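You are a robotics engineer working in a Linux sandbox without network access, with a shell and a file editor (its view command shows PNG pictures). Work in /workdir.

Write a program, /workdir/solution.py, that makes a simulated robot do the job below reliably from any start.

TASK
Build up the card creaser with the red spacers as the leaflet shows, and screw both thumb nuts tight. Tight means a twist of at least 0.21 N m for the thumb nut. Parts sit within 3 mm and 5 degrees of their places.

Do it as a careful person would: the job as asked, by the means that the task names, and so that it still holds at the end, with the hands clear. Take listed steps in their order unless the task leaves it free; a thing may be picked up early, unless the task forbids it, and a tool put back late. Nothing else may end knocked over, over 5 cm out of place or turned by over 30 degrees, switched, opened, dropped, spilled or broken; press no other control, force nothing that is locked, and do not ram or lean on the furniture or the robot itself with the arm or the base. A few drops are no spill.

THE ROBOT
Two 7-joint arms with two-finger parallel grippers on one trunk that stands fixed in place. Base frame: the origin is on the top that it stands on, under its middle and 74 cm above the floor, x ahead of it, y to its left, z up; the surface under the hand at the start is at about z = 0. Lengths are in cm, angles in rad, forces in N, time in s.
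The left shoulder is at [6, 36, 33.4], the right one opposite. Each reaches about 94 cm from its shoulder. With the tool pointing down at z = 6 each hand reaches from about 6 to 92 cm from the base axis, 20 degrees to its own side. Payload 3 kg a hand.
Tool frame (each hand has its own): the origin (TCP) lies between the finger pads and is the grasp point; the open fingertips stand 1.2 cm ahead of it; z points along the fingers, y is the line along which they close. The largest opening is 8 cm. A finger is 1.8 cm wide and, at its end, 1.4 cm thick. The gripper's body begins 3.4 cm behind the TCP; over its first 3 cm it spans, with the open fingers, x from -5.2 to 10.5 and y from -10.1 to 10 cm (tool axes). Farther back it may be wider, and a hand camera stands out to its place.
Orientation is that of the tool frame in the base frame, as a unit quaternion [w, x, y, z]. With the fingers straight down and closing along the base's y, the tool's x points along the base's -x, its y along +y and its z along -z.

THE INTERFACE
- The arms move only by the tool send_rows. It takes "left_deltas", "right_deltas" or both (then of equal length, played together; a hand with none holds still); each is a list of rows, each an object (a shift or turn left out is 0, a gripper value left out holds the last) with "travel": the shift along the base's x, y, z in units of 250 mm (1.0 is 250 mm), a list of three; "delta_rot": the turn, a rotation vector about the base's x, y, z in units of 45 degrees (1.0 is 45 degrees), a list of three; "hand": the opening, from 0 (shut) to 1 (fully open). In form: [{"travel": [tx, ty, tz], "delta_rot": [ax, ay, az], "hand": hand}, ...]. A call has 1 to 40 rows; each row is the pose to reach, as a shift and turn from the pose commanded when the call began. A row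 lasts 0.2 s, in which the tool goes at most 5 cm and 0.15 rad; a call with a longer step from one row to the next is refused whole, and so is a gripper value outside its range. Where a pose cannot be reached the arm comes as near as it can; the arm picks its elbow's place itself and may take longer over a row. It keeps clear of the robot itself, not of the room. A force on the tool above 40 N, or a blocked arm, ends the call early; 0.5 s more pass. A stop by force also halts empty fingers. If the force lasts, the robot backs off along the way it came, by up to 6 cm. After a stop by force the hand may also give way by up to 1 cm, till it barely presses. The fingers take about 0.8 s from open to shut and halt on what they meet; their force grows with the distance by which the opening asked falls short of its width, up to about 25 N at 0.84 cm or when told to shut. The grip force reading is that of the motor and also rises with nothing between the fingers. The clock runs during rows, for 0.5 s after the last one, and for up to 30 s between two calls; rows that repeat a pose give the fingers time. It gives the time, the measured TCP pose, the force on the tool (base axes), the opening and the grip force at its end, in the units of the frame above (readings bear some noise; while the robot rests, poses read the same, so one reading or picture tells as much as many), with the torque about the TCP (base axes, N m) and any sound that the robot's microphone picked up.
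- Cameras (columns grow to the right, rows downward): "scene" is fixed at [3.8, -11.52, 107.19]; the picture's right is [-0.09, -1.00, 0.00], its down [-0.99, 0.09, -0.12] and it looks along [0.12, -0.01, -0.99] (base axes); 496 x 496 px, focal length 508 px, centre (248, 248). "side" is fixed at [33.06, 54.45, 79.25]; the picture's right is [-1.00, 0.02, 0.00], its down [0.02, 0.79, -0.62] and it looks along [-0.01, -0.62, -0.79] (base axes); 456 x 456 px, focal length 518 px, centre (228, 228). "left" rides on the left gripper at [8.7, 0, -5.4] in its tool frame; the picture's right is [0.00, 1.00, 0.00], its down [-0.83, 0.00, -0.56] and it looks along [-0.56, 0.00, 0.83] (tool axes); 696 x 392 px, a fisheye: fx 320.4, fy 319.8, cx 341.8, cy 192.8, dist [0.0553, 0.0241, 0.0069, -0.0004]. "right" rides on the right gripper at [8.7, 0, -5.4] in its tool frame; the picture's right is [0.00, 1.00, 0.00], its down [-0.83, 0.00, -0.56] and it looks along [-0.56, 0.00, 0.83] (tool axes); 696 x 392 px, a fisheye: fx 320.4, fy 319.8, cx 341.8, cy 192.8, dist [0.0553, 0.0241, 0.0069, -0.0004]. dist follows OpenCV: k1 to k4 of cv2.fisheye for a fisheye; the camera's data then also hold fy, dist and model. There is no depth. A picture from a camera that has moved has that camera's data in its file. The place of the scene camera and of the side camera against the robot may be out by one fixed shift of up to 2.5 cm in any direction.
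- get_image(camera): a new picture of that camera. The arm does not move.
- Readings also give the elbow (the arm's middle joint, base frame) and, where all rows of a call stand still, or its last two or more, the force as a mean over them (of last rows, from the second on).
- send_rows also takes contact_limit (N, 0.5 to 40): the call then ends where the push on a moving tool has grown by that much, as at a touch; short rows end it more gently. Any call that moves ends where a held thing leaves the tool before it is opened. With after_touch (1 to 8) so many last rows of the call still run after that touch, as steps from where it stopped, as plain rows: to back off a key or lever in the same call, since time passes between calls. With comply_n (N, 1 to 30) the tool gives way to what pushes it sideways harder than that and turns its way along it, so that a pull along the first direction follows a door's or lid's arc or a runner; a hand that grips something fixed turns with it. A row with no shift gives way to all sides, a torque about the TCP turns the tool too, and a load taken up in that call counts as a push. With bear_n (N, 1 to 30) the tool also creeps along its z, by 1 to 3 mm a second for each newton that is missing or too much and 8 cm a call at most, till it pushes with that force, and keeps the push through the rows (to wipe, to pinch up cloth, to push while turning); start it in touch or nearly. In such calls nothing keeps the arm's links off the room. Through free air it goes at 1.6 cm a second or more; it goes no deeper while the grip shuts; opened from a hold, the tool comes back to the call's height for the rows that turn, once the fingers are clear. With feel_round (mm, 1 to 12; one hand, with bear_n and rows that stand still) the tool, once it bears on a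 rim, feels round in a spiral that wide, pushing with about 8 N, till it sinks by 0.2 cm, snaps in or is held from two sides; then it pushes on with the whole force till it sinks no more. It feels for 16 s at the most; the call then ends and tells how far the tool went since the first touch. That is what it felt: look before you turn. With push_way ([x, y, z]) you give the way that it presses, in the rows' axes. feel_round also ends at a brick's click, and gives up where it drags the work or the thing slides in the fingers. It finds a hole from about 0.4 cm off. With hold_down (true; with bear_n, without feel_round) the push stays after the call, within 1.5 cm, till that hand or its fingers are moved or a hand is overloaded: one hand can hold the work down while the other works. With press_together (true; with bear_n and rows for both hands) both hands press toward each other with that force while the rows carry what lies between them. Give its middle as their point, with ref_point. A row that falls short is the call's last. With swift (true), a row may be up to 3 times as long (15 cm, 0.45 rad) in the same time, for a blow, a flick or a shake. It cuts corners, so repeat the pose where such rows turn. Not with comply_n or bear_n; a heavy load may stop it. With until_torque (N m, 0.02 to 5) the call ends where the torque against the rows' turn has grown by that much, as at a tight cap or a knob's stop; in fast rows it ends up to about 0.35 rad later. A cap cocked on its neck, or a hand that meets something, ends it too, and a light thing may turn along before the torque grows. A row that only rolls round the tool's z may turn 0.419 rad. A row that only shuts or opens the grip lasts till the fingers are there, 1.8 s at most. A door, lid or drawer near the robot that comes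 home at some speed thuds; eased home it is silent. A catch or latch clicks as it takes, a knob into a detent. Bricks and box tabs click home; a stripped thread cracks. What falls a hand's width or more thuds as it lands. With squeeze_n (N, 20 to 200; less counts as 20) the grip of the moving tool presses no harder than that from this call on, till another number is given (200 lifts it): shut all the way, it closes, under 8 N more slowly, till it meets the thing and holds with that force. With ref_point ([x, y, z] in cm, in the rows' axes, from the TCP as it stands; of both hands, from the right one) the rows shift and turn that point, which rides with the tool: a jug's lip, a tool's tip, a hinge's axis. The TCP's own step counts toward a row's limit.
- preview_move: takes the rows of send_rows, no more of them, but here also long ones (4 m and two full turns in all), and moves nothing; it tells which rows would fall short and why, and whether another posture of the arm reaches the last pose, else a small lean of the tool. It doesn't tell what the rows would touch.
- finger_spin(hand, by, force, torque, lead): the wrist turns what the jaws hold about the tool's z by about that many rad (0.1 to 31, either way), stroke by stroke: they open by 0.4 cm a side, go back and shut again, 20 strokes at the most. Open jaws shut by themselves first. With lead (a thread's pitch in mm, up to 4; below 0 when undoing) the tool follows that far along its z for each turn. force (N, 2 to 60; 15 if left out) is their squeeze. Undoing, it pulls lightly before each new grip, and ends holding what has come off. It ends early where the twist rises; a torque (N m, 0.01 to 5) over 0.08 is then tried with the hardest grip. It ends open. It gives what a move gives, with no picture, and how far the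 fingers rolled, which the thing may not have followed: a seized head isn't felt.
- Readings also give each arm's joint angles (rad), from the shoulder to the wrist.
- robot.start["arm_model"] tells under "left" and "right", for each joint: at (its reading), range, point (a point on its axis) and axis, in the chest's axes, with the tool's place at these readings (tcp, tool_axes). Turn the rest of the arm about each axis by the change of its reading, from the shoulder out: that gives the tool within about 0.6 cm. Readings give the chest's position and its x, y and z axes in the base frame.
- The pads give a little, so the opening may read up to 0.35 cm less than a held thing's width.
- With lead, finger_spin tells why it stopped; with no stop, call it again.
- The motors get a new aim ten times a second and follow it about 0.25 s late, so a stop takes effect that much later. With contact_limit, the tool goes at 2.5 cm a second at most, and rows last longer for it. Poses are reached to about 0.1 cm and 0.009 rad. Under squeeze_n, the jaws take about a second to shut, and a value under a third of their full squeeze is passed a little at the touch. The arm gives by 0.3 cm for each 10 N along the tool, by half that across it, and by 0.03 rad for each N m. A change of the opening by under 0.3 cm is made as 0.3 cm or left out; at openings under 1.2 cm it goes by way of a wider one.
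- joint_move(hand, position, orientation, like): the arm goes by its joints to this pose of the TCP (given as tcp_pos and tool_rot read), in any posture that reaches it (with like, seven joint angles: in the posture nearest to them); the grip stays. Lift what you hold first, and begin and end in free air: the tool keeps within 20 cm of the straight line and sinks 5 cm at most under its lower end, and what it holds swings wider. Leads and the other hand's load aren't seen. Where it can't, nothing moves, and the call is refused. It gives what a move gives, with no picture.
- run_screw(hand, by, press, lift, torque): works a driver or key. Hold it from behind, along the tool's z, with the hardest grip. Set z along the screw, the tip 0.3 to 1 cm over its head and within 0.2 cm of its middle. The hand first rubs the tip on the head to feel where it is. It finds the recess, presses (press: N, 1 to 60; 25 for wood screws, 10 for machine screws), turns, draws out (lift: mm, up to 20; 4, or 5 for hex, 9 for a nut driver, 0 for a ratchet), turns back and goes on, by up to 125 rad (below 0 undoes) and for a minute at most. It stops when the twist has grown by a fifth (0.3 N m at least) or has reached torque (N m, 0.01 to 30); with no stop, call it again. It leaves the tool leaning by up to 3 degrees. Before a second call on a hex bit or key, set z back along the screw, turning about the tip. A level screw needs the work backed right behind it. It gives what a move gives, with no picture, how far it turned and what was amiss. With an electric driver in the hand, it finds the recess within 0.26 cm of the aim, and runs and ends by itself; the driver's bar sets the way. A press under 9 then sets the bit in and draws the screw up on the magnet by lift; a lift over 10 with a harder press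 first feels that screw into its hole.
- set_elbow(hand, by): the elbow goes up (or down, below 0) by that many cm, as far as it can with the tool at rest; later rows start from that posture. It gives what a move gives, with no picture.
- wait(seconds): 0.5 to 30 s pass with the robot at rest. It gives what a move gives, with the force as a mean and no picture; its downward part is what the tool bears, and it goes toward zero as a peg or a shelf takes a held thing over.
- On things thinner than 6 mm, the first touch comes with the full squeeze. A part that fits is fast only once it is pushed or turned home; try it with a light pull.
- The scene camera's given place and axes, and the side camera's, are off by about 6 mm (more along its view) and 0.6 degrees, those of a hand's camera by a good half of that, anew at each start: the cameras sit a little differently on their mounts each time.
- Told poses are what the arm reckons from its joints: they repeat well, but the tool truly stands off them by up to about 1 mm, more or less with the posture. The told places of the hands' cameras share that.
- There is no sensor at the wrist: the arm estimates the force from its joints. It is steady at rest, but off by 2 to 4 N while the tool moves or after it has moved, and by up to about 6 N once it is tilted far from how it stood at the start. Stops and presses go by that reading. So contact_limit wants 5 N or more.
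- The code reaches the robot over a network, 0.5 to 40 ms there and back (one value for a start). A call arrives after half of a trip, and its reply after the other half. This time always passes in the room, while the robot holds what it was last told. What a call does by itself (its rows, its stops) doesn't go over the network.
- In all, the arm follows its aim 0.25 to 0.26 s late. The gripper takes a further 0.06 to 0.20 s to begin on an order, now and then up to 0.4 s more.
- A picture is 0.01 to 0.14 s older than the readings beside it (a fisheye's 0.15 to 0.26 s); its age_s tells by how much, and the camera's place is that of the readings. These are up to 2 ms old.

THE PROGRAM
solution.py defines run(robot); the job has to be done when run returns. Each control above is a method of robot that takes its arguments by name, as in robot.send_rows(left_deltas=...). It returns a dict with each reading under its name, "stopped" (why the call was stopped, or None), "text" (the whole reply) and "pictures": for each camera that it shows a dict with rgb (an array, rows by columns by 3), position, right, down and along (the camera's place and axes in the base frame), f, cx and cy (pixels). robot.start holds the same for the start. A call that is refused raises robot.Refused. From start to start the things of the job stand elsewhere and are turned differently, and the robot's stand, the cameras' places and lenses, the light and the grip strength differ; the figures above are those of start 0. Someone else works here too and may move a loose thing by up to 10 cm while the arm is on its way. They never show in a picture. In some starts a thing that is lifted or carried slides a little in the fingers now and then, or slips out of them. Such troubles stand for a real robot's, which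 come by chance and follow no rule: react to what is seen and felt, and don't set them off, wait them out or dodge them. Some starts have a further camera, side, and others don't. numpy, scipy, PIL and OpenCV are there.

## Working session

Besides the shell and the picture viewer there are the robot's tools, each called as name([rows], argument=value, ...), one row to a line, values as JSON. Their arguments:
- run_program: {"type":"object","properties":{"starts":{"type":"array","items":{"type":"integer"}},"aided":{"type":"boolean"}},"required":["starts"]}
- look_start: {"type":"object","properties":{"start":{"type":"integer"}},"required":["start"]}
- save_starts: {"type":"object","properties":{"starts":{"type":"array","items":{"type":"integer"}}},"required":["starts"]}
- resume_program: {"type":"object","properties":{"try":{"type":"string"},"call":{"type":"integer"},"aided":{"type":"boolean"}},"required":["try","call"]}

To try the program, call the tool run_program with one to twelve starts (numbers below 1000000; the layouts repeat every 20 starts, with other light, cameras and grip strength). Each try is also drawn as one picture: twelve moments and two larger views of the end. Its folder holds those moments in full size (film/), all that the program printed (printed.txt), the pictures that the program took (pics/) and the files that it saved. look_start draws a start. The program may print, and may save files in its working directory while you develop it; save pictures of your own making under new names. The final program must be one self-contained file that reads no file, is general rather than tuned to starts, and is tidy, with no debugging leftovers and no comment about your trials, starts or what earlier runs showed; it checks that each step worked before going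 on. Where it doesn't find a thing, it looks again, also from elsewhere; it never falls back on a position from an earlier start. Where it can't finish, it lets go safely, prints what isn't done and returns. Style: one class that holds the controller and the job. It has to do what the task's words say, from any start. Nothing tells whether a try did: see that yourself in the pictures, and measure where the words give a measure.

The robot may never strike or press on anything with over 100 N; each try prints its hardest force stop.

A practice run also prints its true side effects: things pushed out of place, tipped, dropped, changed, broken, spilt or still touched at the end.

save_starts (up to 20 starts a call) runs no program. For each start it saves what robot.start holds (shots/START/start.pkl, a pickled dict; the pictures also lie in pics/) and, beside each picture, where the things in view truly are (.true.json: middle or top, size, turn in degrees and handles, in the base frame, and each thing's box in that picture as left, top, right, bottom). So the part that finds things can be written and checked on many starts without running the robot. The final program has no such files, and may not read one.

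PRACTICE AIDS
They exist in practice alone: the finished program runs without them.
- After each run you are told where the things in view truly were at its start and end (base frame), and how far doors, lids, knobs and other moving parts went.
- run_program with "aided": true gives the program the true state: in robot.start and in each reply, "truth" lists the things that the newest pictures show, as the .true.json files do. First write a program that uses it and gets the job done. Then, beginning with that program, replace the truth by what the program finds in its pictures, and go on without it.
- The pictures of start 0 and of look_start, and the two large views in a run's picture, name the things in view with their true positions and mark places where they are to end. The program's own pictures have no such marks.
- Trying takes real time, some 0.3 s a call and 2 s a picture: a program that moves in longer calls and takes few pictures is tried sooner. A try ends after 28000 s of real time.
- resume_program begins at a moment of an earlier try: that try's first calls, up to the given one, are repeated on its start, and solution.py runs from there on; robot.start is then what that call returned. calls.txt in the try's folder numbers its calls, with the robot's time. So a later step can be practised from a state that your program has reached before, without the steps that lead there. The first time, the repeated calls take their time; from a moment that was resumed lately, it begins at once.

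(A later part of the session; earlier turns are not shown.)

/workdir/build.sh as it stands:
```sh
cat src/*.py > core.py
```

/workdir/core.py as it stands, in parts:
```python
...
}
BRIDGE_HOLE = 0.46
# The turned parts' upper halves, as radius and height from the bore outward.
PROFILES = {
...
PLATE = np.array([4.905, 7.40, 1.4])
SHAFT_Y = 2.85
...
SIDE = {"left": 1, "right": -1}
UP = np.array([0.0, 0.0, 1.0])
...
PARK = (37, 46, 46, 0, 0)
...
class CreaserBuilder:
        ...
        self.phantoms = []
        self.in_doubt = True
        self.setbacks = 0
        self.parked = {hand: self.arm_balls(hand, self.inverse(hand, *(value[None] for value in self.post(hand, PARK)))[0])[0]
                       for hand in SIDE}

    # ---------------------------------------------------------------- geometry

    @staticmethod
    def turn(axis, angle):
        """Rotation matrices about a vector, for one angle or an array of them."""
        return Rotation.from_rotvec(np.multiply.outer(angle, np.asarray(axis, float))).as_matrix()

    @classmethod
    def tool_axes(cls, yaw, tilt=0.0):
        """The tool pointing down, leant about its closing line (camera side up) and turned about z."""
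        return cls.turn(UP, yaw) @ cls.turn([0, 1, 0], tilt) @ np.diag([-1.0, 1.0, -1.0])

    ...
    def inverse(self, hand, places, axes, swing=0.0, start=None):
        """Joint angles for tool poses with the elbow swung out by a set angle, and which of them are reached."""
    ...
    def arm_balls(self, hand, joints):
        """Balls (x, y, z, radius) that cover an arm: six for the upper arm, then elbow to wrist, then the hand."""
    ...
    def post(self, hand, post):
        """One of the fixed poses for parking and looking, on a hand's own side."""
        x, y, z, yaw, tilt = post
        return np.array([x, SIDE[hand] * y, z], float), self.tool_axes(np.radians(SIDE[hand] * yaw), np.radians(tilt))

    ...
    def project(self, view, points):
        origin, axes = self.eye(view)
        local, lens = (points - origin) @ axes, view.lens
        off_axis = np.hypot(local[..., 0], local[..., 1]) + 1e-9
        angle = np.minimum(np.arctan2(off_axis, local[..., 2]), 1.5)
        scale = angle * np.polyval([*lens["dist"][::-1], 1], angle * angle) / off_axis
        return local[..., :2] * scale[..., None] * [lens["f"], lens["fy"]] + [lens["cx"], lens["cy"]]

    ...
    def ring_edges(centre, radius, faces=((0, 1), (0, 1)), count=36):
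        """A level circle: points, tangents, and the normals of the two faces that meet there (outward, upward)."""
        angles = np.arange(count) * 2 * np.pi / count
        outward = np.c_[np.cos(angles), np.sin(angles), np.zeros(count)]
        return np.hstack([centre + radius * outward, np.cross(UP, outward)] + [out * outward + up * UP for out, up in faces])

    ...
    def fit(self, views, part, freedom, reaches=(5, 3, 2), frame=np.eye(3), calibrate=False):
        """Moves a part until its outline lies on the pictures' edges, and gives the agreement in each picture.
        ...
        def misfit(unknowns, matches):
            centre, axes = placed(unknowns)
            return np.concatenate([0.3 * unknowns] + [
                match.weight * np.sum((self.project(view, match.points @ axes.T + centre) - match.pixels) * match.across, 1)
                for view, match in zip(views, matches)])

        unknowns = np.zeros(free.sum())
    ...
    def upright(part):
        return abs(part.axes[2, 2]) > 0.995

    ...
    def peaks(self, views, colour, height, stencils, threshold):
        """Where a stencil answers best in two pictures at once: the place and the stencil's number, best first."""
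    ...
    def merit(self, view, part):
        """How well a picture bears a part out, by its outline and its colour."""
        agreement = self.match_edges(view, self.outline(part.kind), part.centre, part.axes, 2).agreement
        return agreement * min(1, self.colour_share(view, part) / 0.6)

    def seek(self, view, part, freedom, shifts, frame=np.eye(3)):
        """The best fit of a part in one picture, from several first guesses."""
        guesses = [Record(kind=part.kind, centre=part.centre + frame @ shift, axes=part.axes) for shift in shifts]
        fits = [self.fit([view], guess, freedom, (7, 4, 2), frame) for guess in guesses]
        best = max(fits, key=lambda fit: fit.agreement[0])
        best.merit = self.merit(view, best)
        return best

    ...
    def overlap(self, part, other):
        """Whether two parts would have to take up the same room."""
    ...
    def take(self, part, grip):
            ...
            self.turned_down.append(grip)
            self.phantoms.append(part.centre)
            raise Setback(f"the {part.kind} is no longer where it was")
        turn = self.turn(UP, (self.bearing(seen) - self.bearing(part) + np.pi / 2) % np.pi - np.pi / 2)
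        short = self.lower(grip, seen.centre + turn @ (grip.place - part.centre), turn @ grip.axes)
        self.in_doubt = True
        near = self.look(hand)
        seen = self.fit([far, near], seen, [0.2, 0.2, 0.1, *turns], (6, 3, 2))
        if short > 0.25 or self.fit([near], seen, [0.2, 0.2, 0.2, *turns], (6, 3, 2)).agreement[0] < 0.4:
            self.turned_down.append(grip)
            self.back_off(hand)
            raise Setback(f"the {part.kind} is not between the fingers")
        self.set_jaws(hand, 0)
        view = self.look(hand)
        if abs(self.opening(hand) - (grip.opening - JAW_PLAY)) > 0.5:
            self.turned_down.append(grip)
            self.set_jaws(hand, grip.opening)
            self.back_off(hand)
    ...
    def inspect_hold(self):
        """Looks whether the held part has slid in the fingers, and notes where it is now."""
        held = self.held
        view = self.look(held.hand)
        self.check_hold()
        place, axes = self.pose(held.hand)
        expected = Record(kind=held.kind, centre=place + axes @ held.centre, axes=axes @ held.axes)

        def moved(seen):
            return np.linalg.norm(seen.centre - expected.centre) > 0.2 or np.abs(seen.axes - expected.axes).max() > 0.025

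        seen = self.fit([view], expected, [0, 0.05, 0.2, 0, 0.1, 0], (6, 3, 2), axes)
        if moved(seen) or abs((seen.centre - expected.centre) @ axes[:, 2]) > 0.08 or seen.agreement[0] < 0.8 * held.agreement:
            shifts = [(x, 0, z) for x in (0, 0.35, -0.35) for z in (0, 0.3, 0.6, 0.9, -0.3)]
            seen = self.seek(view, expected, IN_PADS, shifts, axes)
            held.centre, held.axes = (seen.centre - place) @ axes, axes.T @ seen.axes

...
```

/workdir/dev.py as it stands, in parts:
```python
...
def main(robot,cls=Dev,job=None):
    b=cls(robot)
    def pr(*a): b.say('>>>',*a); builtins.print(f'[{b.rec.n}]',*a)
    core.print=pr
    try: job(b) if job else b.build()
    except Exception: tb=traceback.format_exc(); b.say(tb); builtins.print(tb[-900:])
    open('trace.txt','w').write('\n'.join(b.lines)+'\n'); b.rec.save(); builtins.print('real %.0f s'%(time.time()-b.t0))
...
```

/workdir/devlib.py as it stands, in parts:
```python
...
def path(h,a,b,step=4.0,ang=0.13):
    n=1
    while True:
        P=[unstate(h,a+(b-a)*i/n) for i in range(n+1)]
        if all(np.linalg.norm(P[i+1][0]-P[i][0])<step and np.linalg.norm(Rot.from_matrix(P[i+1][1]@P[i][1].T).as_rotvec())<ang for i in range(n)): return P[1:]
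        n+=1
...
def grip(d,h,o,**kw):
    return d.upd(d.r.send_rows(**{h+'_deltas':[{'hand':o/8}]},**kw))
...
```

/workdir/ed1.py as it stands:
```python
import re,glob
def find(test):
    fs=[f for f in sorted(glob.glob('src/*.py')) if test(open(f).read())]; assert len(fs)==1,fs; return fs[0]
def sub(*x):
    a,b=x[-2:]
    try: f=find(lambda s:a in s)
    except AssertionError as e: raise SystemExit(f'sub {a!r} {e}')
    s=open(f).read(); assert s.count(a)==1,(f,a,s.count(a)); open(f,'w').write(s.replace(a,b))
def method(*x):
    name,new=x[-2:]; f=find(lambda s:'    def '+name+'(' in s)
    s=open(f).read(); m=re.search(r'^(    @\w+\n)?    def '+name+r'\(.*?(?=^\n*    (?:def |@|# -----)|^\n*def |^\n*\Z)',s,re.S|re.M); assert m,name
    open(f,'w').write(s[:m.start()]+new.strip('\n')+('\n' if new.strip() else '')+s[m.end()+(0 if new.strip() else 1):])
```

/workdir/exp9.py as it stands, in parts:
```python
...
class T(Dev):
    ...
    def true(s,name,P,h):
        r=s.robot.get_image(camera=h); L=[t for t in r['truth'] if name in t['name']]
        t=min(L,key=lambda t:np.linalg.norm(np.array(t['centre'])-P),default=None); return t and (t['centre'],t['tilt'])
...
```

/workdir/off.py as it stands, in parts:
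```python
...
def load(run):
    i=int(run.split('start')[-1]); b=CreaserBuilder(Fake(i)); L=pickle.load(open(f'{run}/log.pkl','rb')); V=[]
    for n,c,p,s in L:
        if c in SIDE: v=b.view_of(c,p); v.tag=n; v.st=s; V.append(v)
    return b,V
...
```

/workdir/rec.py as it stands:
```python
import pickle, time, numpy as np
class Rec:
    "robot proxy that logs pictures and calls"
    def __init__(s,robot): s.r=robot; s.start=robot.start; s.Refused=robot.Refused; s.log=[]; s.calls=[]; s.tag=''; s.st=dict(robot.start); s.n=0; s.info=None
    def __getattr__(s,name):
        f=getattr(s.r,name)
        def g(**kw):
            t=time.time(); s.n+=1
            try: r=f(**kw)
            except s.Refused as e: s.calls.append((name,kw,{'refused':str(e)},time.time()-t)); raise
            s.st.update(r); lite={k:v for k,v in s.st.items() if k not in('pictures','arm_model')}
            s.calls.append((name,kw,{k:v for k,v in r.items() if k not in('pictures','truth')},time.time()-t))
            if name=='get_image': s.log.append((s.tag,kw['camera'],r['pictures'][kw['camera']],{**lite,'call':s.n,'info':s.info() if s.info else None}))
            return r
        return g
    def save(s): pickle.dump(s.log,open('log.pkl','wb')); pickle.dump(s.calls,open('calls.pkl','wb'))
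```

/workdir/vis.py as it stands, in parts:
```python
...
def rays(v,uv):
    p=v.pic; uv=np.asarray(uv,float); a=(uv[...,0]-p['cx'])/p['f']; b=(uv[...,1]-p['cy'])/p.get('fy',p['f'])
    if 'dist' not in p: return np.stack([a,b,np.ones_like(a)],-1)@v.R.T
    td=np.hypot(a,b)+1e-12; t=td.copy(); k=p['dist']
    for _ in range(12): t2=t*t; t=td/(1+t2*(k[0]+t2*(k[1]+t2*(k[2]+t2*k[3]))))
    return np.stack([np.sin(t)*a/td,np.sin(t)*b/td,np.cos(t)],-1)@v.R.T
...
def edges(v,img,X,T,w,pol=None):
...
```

```bash
cd /workdir; sh build.sh; awk 'length>120{print NR": "length": "$0}' core.py; python -m pyflakes core.py 2>&1 | head; python - <<'E'
import re
s=open('core.py').read()
for n in re.findall(r'def (\w+)\(',s):
    if len(re.findall(r'\b'+n+r'\b',s))<2: print('unused',n)
for n in set(re.findall(r'\b[A-Z][A-Z_]{2,}\b',s)):
    if len(re.findall(r'\b'+n+r'\b',s))<2: print('unused',n)
for n in set(re.findall(r'[(, ](\w+)=',s)):
    if not re.search(r'\.'+n+r'\b',s): print('kw',n,end='; ')
E
```

```text
134: 126:         self.parked = {hand: self.arm_balls(hand, self.inverse(hand, *(value[None] for value in self.post(hand, PARK)))[0])[0]
210: 126:         balls += [(x, y, 9.65, 1) for x in np.arange(6.3, -8, -1) for y in (-1.75, -0.9, 0, 0.9, 1.75) if x > 5 or abs(y) > 1]
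451: 125:         return np.hstack([centre + radius * outward, np.cross(UP, outward)] + [out * outward + up * UP for out, up in faces])
476: 122:             groups += [(self.ring_edges([x, 0, shape.height / 2], BRIDGE_HOLE, count=14), 1) for x in (SHAFT_Y, -SHAFT_Y)]
498: 132:             rays = edges[:, None, :3] + np.geomspace(0.08, 5, 14)[:, None] * (rays / np.linalg.norm(rays, axis=1)[:, None])[:, None]
549: 124:                 match.weight * np.sum((self.project(view, match.points @ axes.T + centre) - match.pixels) * match.across, 1)
598: 121:                 hull = cv2.convexHull(np.int32(self.project(view, corners * size @ self.base.axes.T + self.base.centre)))
621: 122:         scores = np.array([np.sort([cv2.filter2D(plan, -1, stencil) * covered for plan, covered in plans], 0)[-2:].mean(0)
901: 122:         alike = [bad for bad in self.turned_down if grip.hand == bad.hand and np.linalg.norm(grip.place - bad.place) < 1.5
996: 122:         """The creaser's base, turned so that the yellow dot is on its +y side. The cameras' mounts are fitted with it."""
998: 124:         for place, number in self.peaks(views, "green", PLATE[2], [self.stencil(*PLATE[:2], yaw) for yaw in yaws], 0.3)[:2]:
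1059: 121:         """Keeps the best candidates that are wanted and do not overlap; one that proved a phantom before counts less."""
1131: 123:         seen = self.seek(far, part, [0.3, 0.3, loose, *turns], [(x, y, 0) for x in (0, 0.5, -0.5) for y in (0, 0.5, -0.5)])
1170: 121:             return np.linalg.norm(seen.centre - expected.centre) > 0.2 or np.abs(seen.axes - expected.axes).max() > 0.025
1173: 127:         if moved(seen) or abs((seen.centre - expected.centre) @ axes[:, 2]) > 0.08 or seen.agreement[0] < 0.8 * held.agreement:
python3.13: No module named pyflakes
unused __init__
unused run
unused BORDER_CONSTANT
unused INTER_LINEAR
unused BORDER_REPLICATE
kw step; kw borderMode; kw key; kw args; kw seconds; kw margin; kw lead; kw search; kw finished; kw frame; kw max_nfev; kw orientation; kw f_scale; kw axis; kw bettering; kw initial; kw without; kw by; kw reaches; kw endpoint; kw borderType; kw position; kw share; kw contact_limit; kw keepdims; kw torque; kw camera; kw faces; kw swing; kw bear_n; kw lying; kw like; kw indexing; kw calibrate; kw propped; 
```

```bash
cd /workdir; cp core.py core_before13.py; cat > ed13.py <<'E'
from ed1 import *
sub('''        self.parked = {hand: self.arm_balls(hand, self.inverse(hand, *(value[None] for value in self.post(hand, PARK)))[0])[0]
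                       for hand in SIDE}
''','''        self.parked = {hand: self.parked_arm(hand) for hand in SIDE}
''')
sub('''    @staticmethod
    def trunk_balls(''','''    def parked_arm(self, hand):
        place, axes = self.post(hand, PARK)
        return self.arm_balls(hand, self.inverse(hand, place[None], axes[None])[0])[0]

    @staticmethod
    def trunk_balls(''')
sub('''        balls += [(x, y, 9.65, 1) for x in np.arange(6.3, -8, -1) for y in (-1.75, -0.9, 0, 0.9, 1.75) if x > 5 or abs(y) > 1]
''','''        balls += [(x, y, 9.65, 1) for x in np.arange(6.3, -8, -1) for y in (-1.75, -0.9, 0, 0.9, 1.75)
                  if x > 5 or abs(y) > 1]
''')
sub('''        return np.hstack([centre + radius * outward, np.cross(UP, outward)] + [out * outward + up * UP for out, up in faces])
''','''        normals = [out * outward + up * UP for out, up in faces]
        return np.hstack([centre + radius * outward, np.cross(UP, outward), *normals])
''')
sub('''            groups += [(self.ring_edges([x, 0, shape.height / 2], BRIDGE_HOLE, count=14), 1) for x in (SHAFT_Y, -SHAFT_Y)]
''','''            groups += [(self.ring_edges([x, 0, shape.height / 2], shape.bore, count=14), 1)
                       for x in (SHAFT_Y, -SHAFT_Y)]
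''')
sub('BRIDGE_HOLE = 0.46\n','')
sub('''            rays = edges[:, None, :3] + np.geomspace(0.08, 5, 14)[:, None] * (rays / np.linalg.norm(rays, axis=1)[:, None])[:, None]
            radius, z = np.hypot(rays[..., 0], rays[..., 1]), np.abs(rays[..., 2])
''','''            rays /= np.linalg.norm(rays, axis=1, keepdims=True)
            points = edges[:, None, :3] + np.geomspace(0.08, 5, 14)[:, None] * rays[:, None]
            radius, z = np.hypot(points[..., 0], points[..., 1]), np.abs(points[..., 2])
''')
sub('''            return np.concatenate([0.3 * unknowns] + [
                match.weight * np.sum((self.project(view, match.points @ axes.T + centre) - match.pixels) * match.across, 1)
                for view, match in zip(views, matches)])
''','''            errors = [0.3 * unknowns]
            for view, match in zip(views, matches):
                offsets = self.project(view, match.points @ axes.T + centre) - match.pixels
                errors.append(match.weight * np.sum(offsets * match.across, 1))
            return np.concatenate(errors)
''')
sub('''                hull = cv2.convexHull(np.int32(self.project(view, corners * size @ self.base.axes.T + self.base.centre)))
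                cv2.fillConvexPoly(image, hull, 0)
''','''                box = self.project(view, corners * size @ self.base.axes.T + self.base.centre)
                cv2.fillConvexPoly(image, cv2.convexHull(np.int32(box)), 0)
''')
sub('''        scores = np.array([np.sort([cv2.filter2D(plan, -1, stencil) * covered for plan, covered in plans], 0)[-2:].mean(0)
                           for stencil in stencils])
''','''        answers = ([cv2.filter2D(plan, -1, stencil) * covered for plan, covered in plans] for stencil in stencils)
        scores = np.array([np.sort(answer, 0)[-2:].mean(0) for answer in answers])
''')
sub('''        alike = [bad for bad in self.turned_down if grip.hand == bad.hand and np.linalg.norm(grip.place - bad.place) < 1.5
''','''        alike = [bad for bad in self.turned_down
                 if grip.hand == bad.hand and np.linalg.norm(grip.place - bad.place) < 1.5
''')
sub('''"""The creaser's base, turned so that the yellow dot is on its +y side. The cameras' mounts are fitted with it."""''',
    '''"""The creaser's base with the yellow dot on its +y side. The cameras' mounts are fitted along with it."""''')
sub('''        for place, number in self.peaks(views, "green", PLATE[2], [self.stencil(*PLATE[:2], yaw) for yaw in yaws], 0.3)[:2]:
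''','''        stencils = [self.stencil(*PLATE[:2], yaw) for yaw in yaws]
        for place, number in self.peaks(views, "green", PLATE[2], stencils, 0.3)[:2]:
''')
sub('''"""Keeps the best candidates that are wanted and do not overlap; one that proved a phantom before counts less."""''',
    '''"""Keeps the best candidates that are wanted and do not overlap. A place found empty before counts less."""''')
sub('''        seen = self.seek(far, part, [0.3, 0.3, loose, *turns], [(x, y, 0) for x in (0, 0.5, -0.5) for y in (0, 0.5, -0.5)])
''','''        shifts = [(x, y, 0) for x in (0, 0.5, -0.5) for y in (0, 0.5, -0.5)]
        seen = self.seek(far, part, [0.3, 0.3, loose * (abs(part.axes[2, 2]) > 0.1), *turns], shifts)
''')
sub('''        if short > 0.25 or self.fit([near], seen, [0.2, 0.2, 0.2, *turns], (6, 3, 2)).agreement[0] < 0.4:
''','''        agreement = max(seen.agreement[1], self.fit([near], seen, [0.2, 0.2, 0.2, *turns], (6, 3, 2)).agreement[0])
        if short > 0.25 or agreement < 0.4:
''')
sub('''
        def moved(seen):
            return np.linalg.norm(seen.centre - expected.centre) > 0.2 or np.abs(seen.axes - expected.axes).max() > 0.025

        seen = self.fit([view], expected, [0, 0.05, 0.2, 0, 0.1, 0], (6, 3, 2), axes)
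        if moved(seen) or abs((seen.centre - expected.centre) @ axes[:, 2]) > 0.08 or seen.agreement[0] < 0.8 * held.agreement:
''','''        seen = self.fit([view], expected, [0, 0.05, 0.2, 0, 0.1, 0], (6, 3, 2), axes)
        slide = (seen.centre - expected.centre) @ axes
        if (np.linalg.norm(slide) > 0.2 or abs(slide[2]) > 0.08 or np.abs(seen.axes - expected.axes).max() > 0.025
                or seen.agreement[0] < 0.8 * held.agreement):
''')
E
python ed13.py; sed -i -e :a -e '/^\n*$/{$d;N;ba' -e '}' src/20_vision.py; tail -3 src/20_vision.py | cat -A | cut -c1-60; head -3 src/25_find.py | cat -A| cut -c1-60;  grep -n -B3 "def merit" src/*.py; grep -n "\.bore\|\.rim\|\.grip\b" core.py | cut -c1-140
```

```text
        rows, columns = np.nonzero((best > threshold) & (bes
        order = np.argsort(-best[rows, columns])$
        return [(GRID[cell], scores[:, cell[0], cell[1]].arg
    def find_leaflet(self, views):$
        """The middle and the heading of the leaflet's foot:
        plans = [self.plan_view(view, "steel", 0) for view i
src/25_find.py-74-        return self.base.centre + self.base.axes @ [0, SHAFT_Y * (1 - 2 * side), PLATE[2] / 2]
src/25_find.py-75-
src/25_find.py-76-
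src/25_find.py:77:    def merit(self, view, part):
669:            stencils = [self.stencil(shape.rim, shape.rim, 0, shape.bore)]
845:            height = lift + max(self.least_height(tilt), shape.grip)
1318:        place = seat.centre + self.aim(hand, seat) + (KINDS["nut"].grip - KINDS["nut"].height / 2) * UP
```

```bash
cd /workdir; echo >> src/20_vision.py; python - <<'E'
s=open('src/25_find.py').read()
i=s.index('\n    def merit(')
tail=s[i+1:].rstrip('\n')+'\n\n'
open('src/25_find.py','w').write(s[:i].rstrip('\n')+'\n\n')
v=open('src/20_vision.py').read()
a='    @staticmethod\n    def upright('
v=v.replace(a,tail+a)
open('src/20_vision.py','w').write(v)
E
sh build.sh; awk 'length>120{print NR": "length": "$0}' core.py; python - <<'E'
import re
s=open('/workdir/core.py').read()
print([s[m.end():m.end()+30] for m in re.finditer(r'\n\n\n',s)])
print([s[m.start():m.end()+30] for m in re.finditer(r'[^\n]\n    def ',s) if not re.search(r'@\w+$',s[:m.start()+1].split('\n')[-1])])
E
diff core_before13.py core.py | wc -l; OMP_NUM_THREADS=1 timeout 500 python t4.py 0 2>&1 | tail -8 | cut -c1-200
```

```text
['class Setback(Exception):\n    ', 'class Refusal(Setback):\n    ""', 'class CreaserBuilder:\n    """T', 'def run(robot):\n    CreaserBui']
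[]
124
Traceback (most recent call last):
  File "/workdir/t4.py", line 28, in <module>
    try: w,m=b.open_spot()
             ~~~~~~~~~~~^^
  File "/workdir/core.py", line 970, in open_spot
    ways = self.workable(held.hand, choices, held.width + JAW_PLAY, balls)
                                             ^^^^^^^^^^
AttributeError: 'types.SimpleNamespace' object has no attribute 'width'
```

look_start(start=17)

```text
t: 0.0
left_tcp_pos: [61.68, 22.77, 37.93]
left_tool_rot: [0.0, 0.0, 1.0, 0.0]
left_force: [0.0, 0.0, 0.0]
left_torque: [0.0, 0.0, 0.0]
left_opening: 8.0
left_grip_force: 0.0
left_joint angles: [0.152, 0.044, 0.084, 1.892, -0.003, 1.206, 0.236]
left_elbow: [15.39, 33.91, 64.61]
right_tcp_pos: [53.1, -37.95, 32.81]
right_tool_rot: [0.0, 0.0, 1.0, 0.0]
right_force: [0.0, 0.0, 0.0]
right_torque: [0.0, 0.0, 0.0]
right_opening: 8.0
right_grip_force: 0.1
right_joint angles: [-0.047, -0.22, 0.005, 2.328, 0.002, 1.035, -0.042]
right_elbow: [7.1, -36.02, 65.99]
chest position: [0.01, -0.01, 33.39]
chest axes: [[1.0, -0.0004, 0.0], [0.0004, 1.0, 0.0], [0.0, 0.0, 1.0]]
head pan, tilt: [-0.091, 1.079]
pictures: runs/033_start17/pics/000_scene.png, runs/033_start17/pics/000_right.png, runs/033_start17/pics/000_left.png, runs/033_start17/pics/000_side.png
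```

View /workdir/runs/033_start17/pics/000_scene.png

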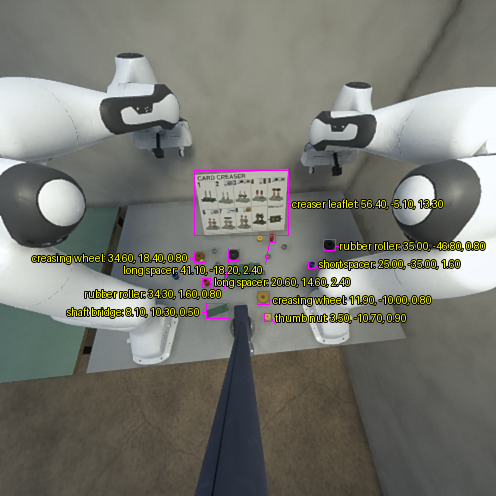

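```bash
cd /workdir; cat > t34.py <<'E'
import json,glob,numpy as np,cv2
from PIL import Image
ims=[]
for i in range(20):
    best=None
    for cam in('scene',):
        f=glob.glob(f'shots/{i}/pics/*{cam}.true.json') or glob.glob(f'shots/{i}/*{cam}*.true.json')
        T=json.load(open(f[0])); T=T if isinstance(T,list) else T.get('things',T)
        t=[t for t in T if 'leaflet' in t['name']]
        im=np.array(Image.open(f[0].replace('.true.json','.png')).convert('RGB'))
        if t:
            l,u,r,d=map(int,t[0]['box']); best=cv2.resize(im[max(0,u):d,max(0,l):r],(330,230),interpolation=cv2.INTER_CUBIC)
    ims.append(best if best is not None else np.zeros((230,330,3),np.uint8))
Image.fromarray(np.vstack([np.hstack(ims[i:i+5]) for i in range(0,20,5)])).save('v/a.png')
E
python t34.py
```

```text
(no output)
```

View /workdir/v/a.png

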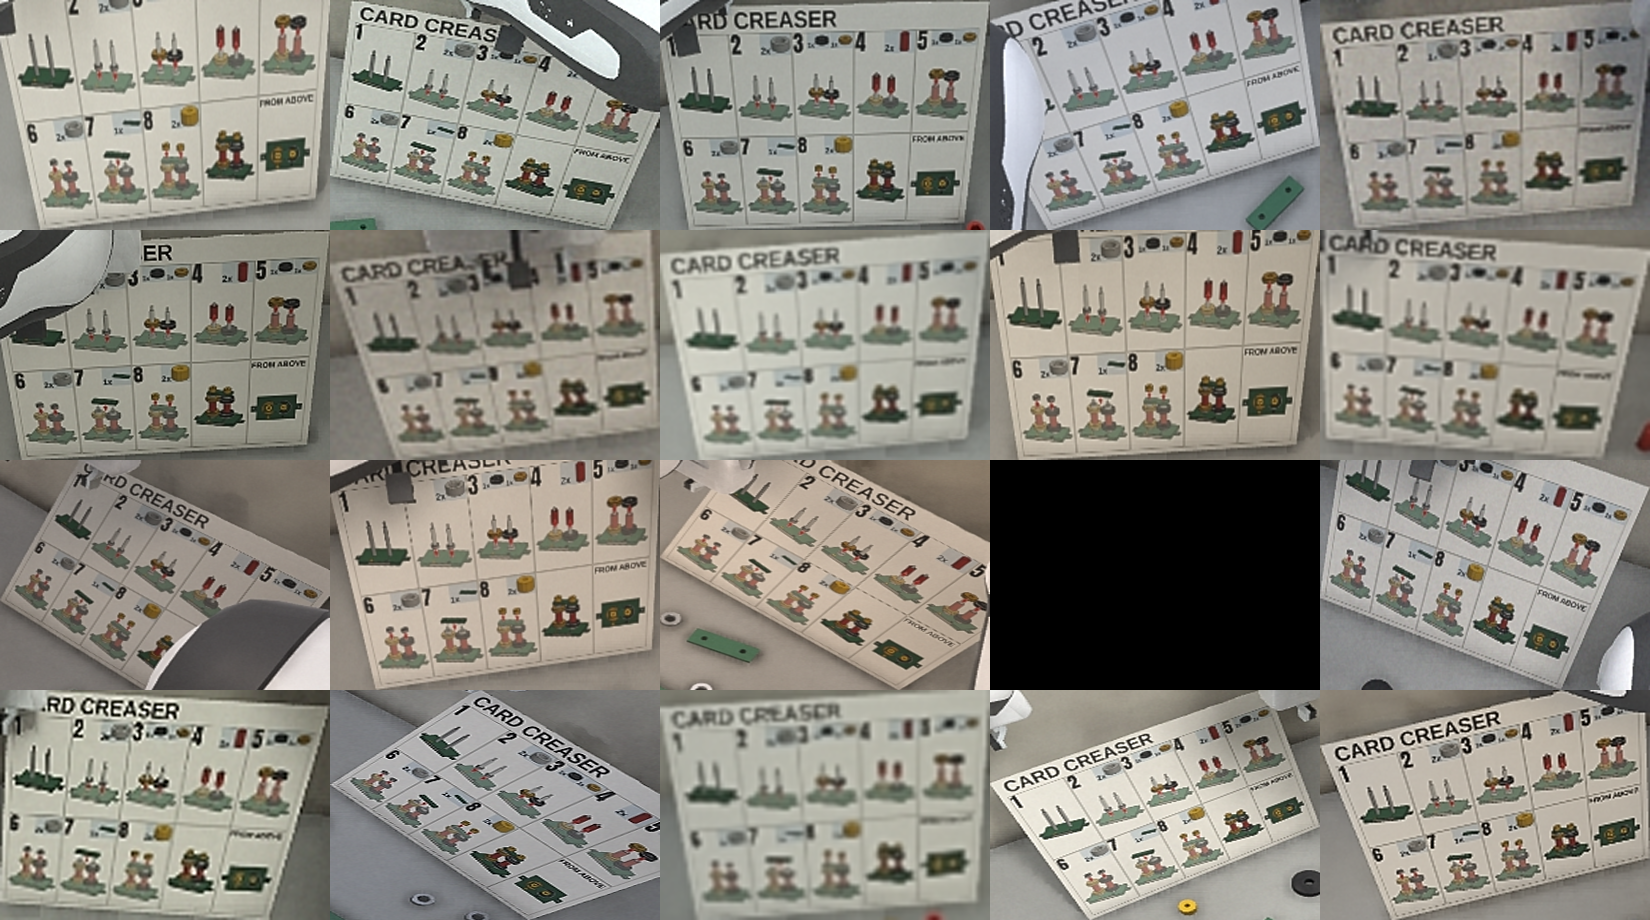

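```bash
cd /workdir; cat > solution.py <<'E'
import sys; sys.path.insert(0,'/workdir')
import dev
def run(robot): dev.main(robot)
E
python -c "import dev"; df -h /workdir | tail -1; du -sh runs
```

```text
/dev/vda        252G  9.6G   72G  12% /
7.8G	runs
```

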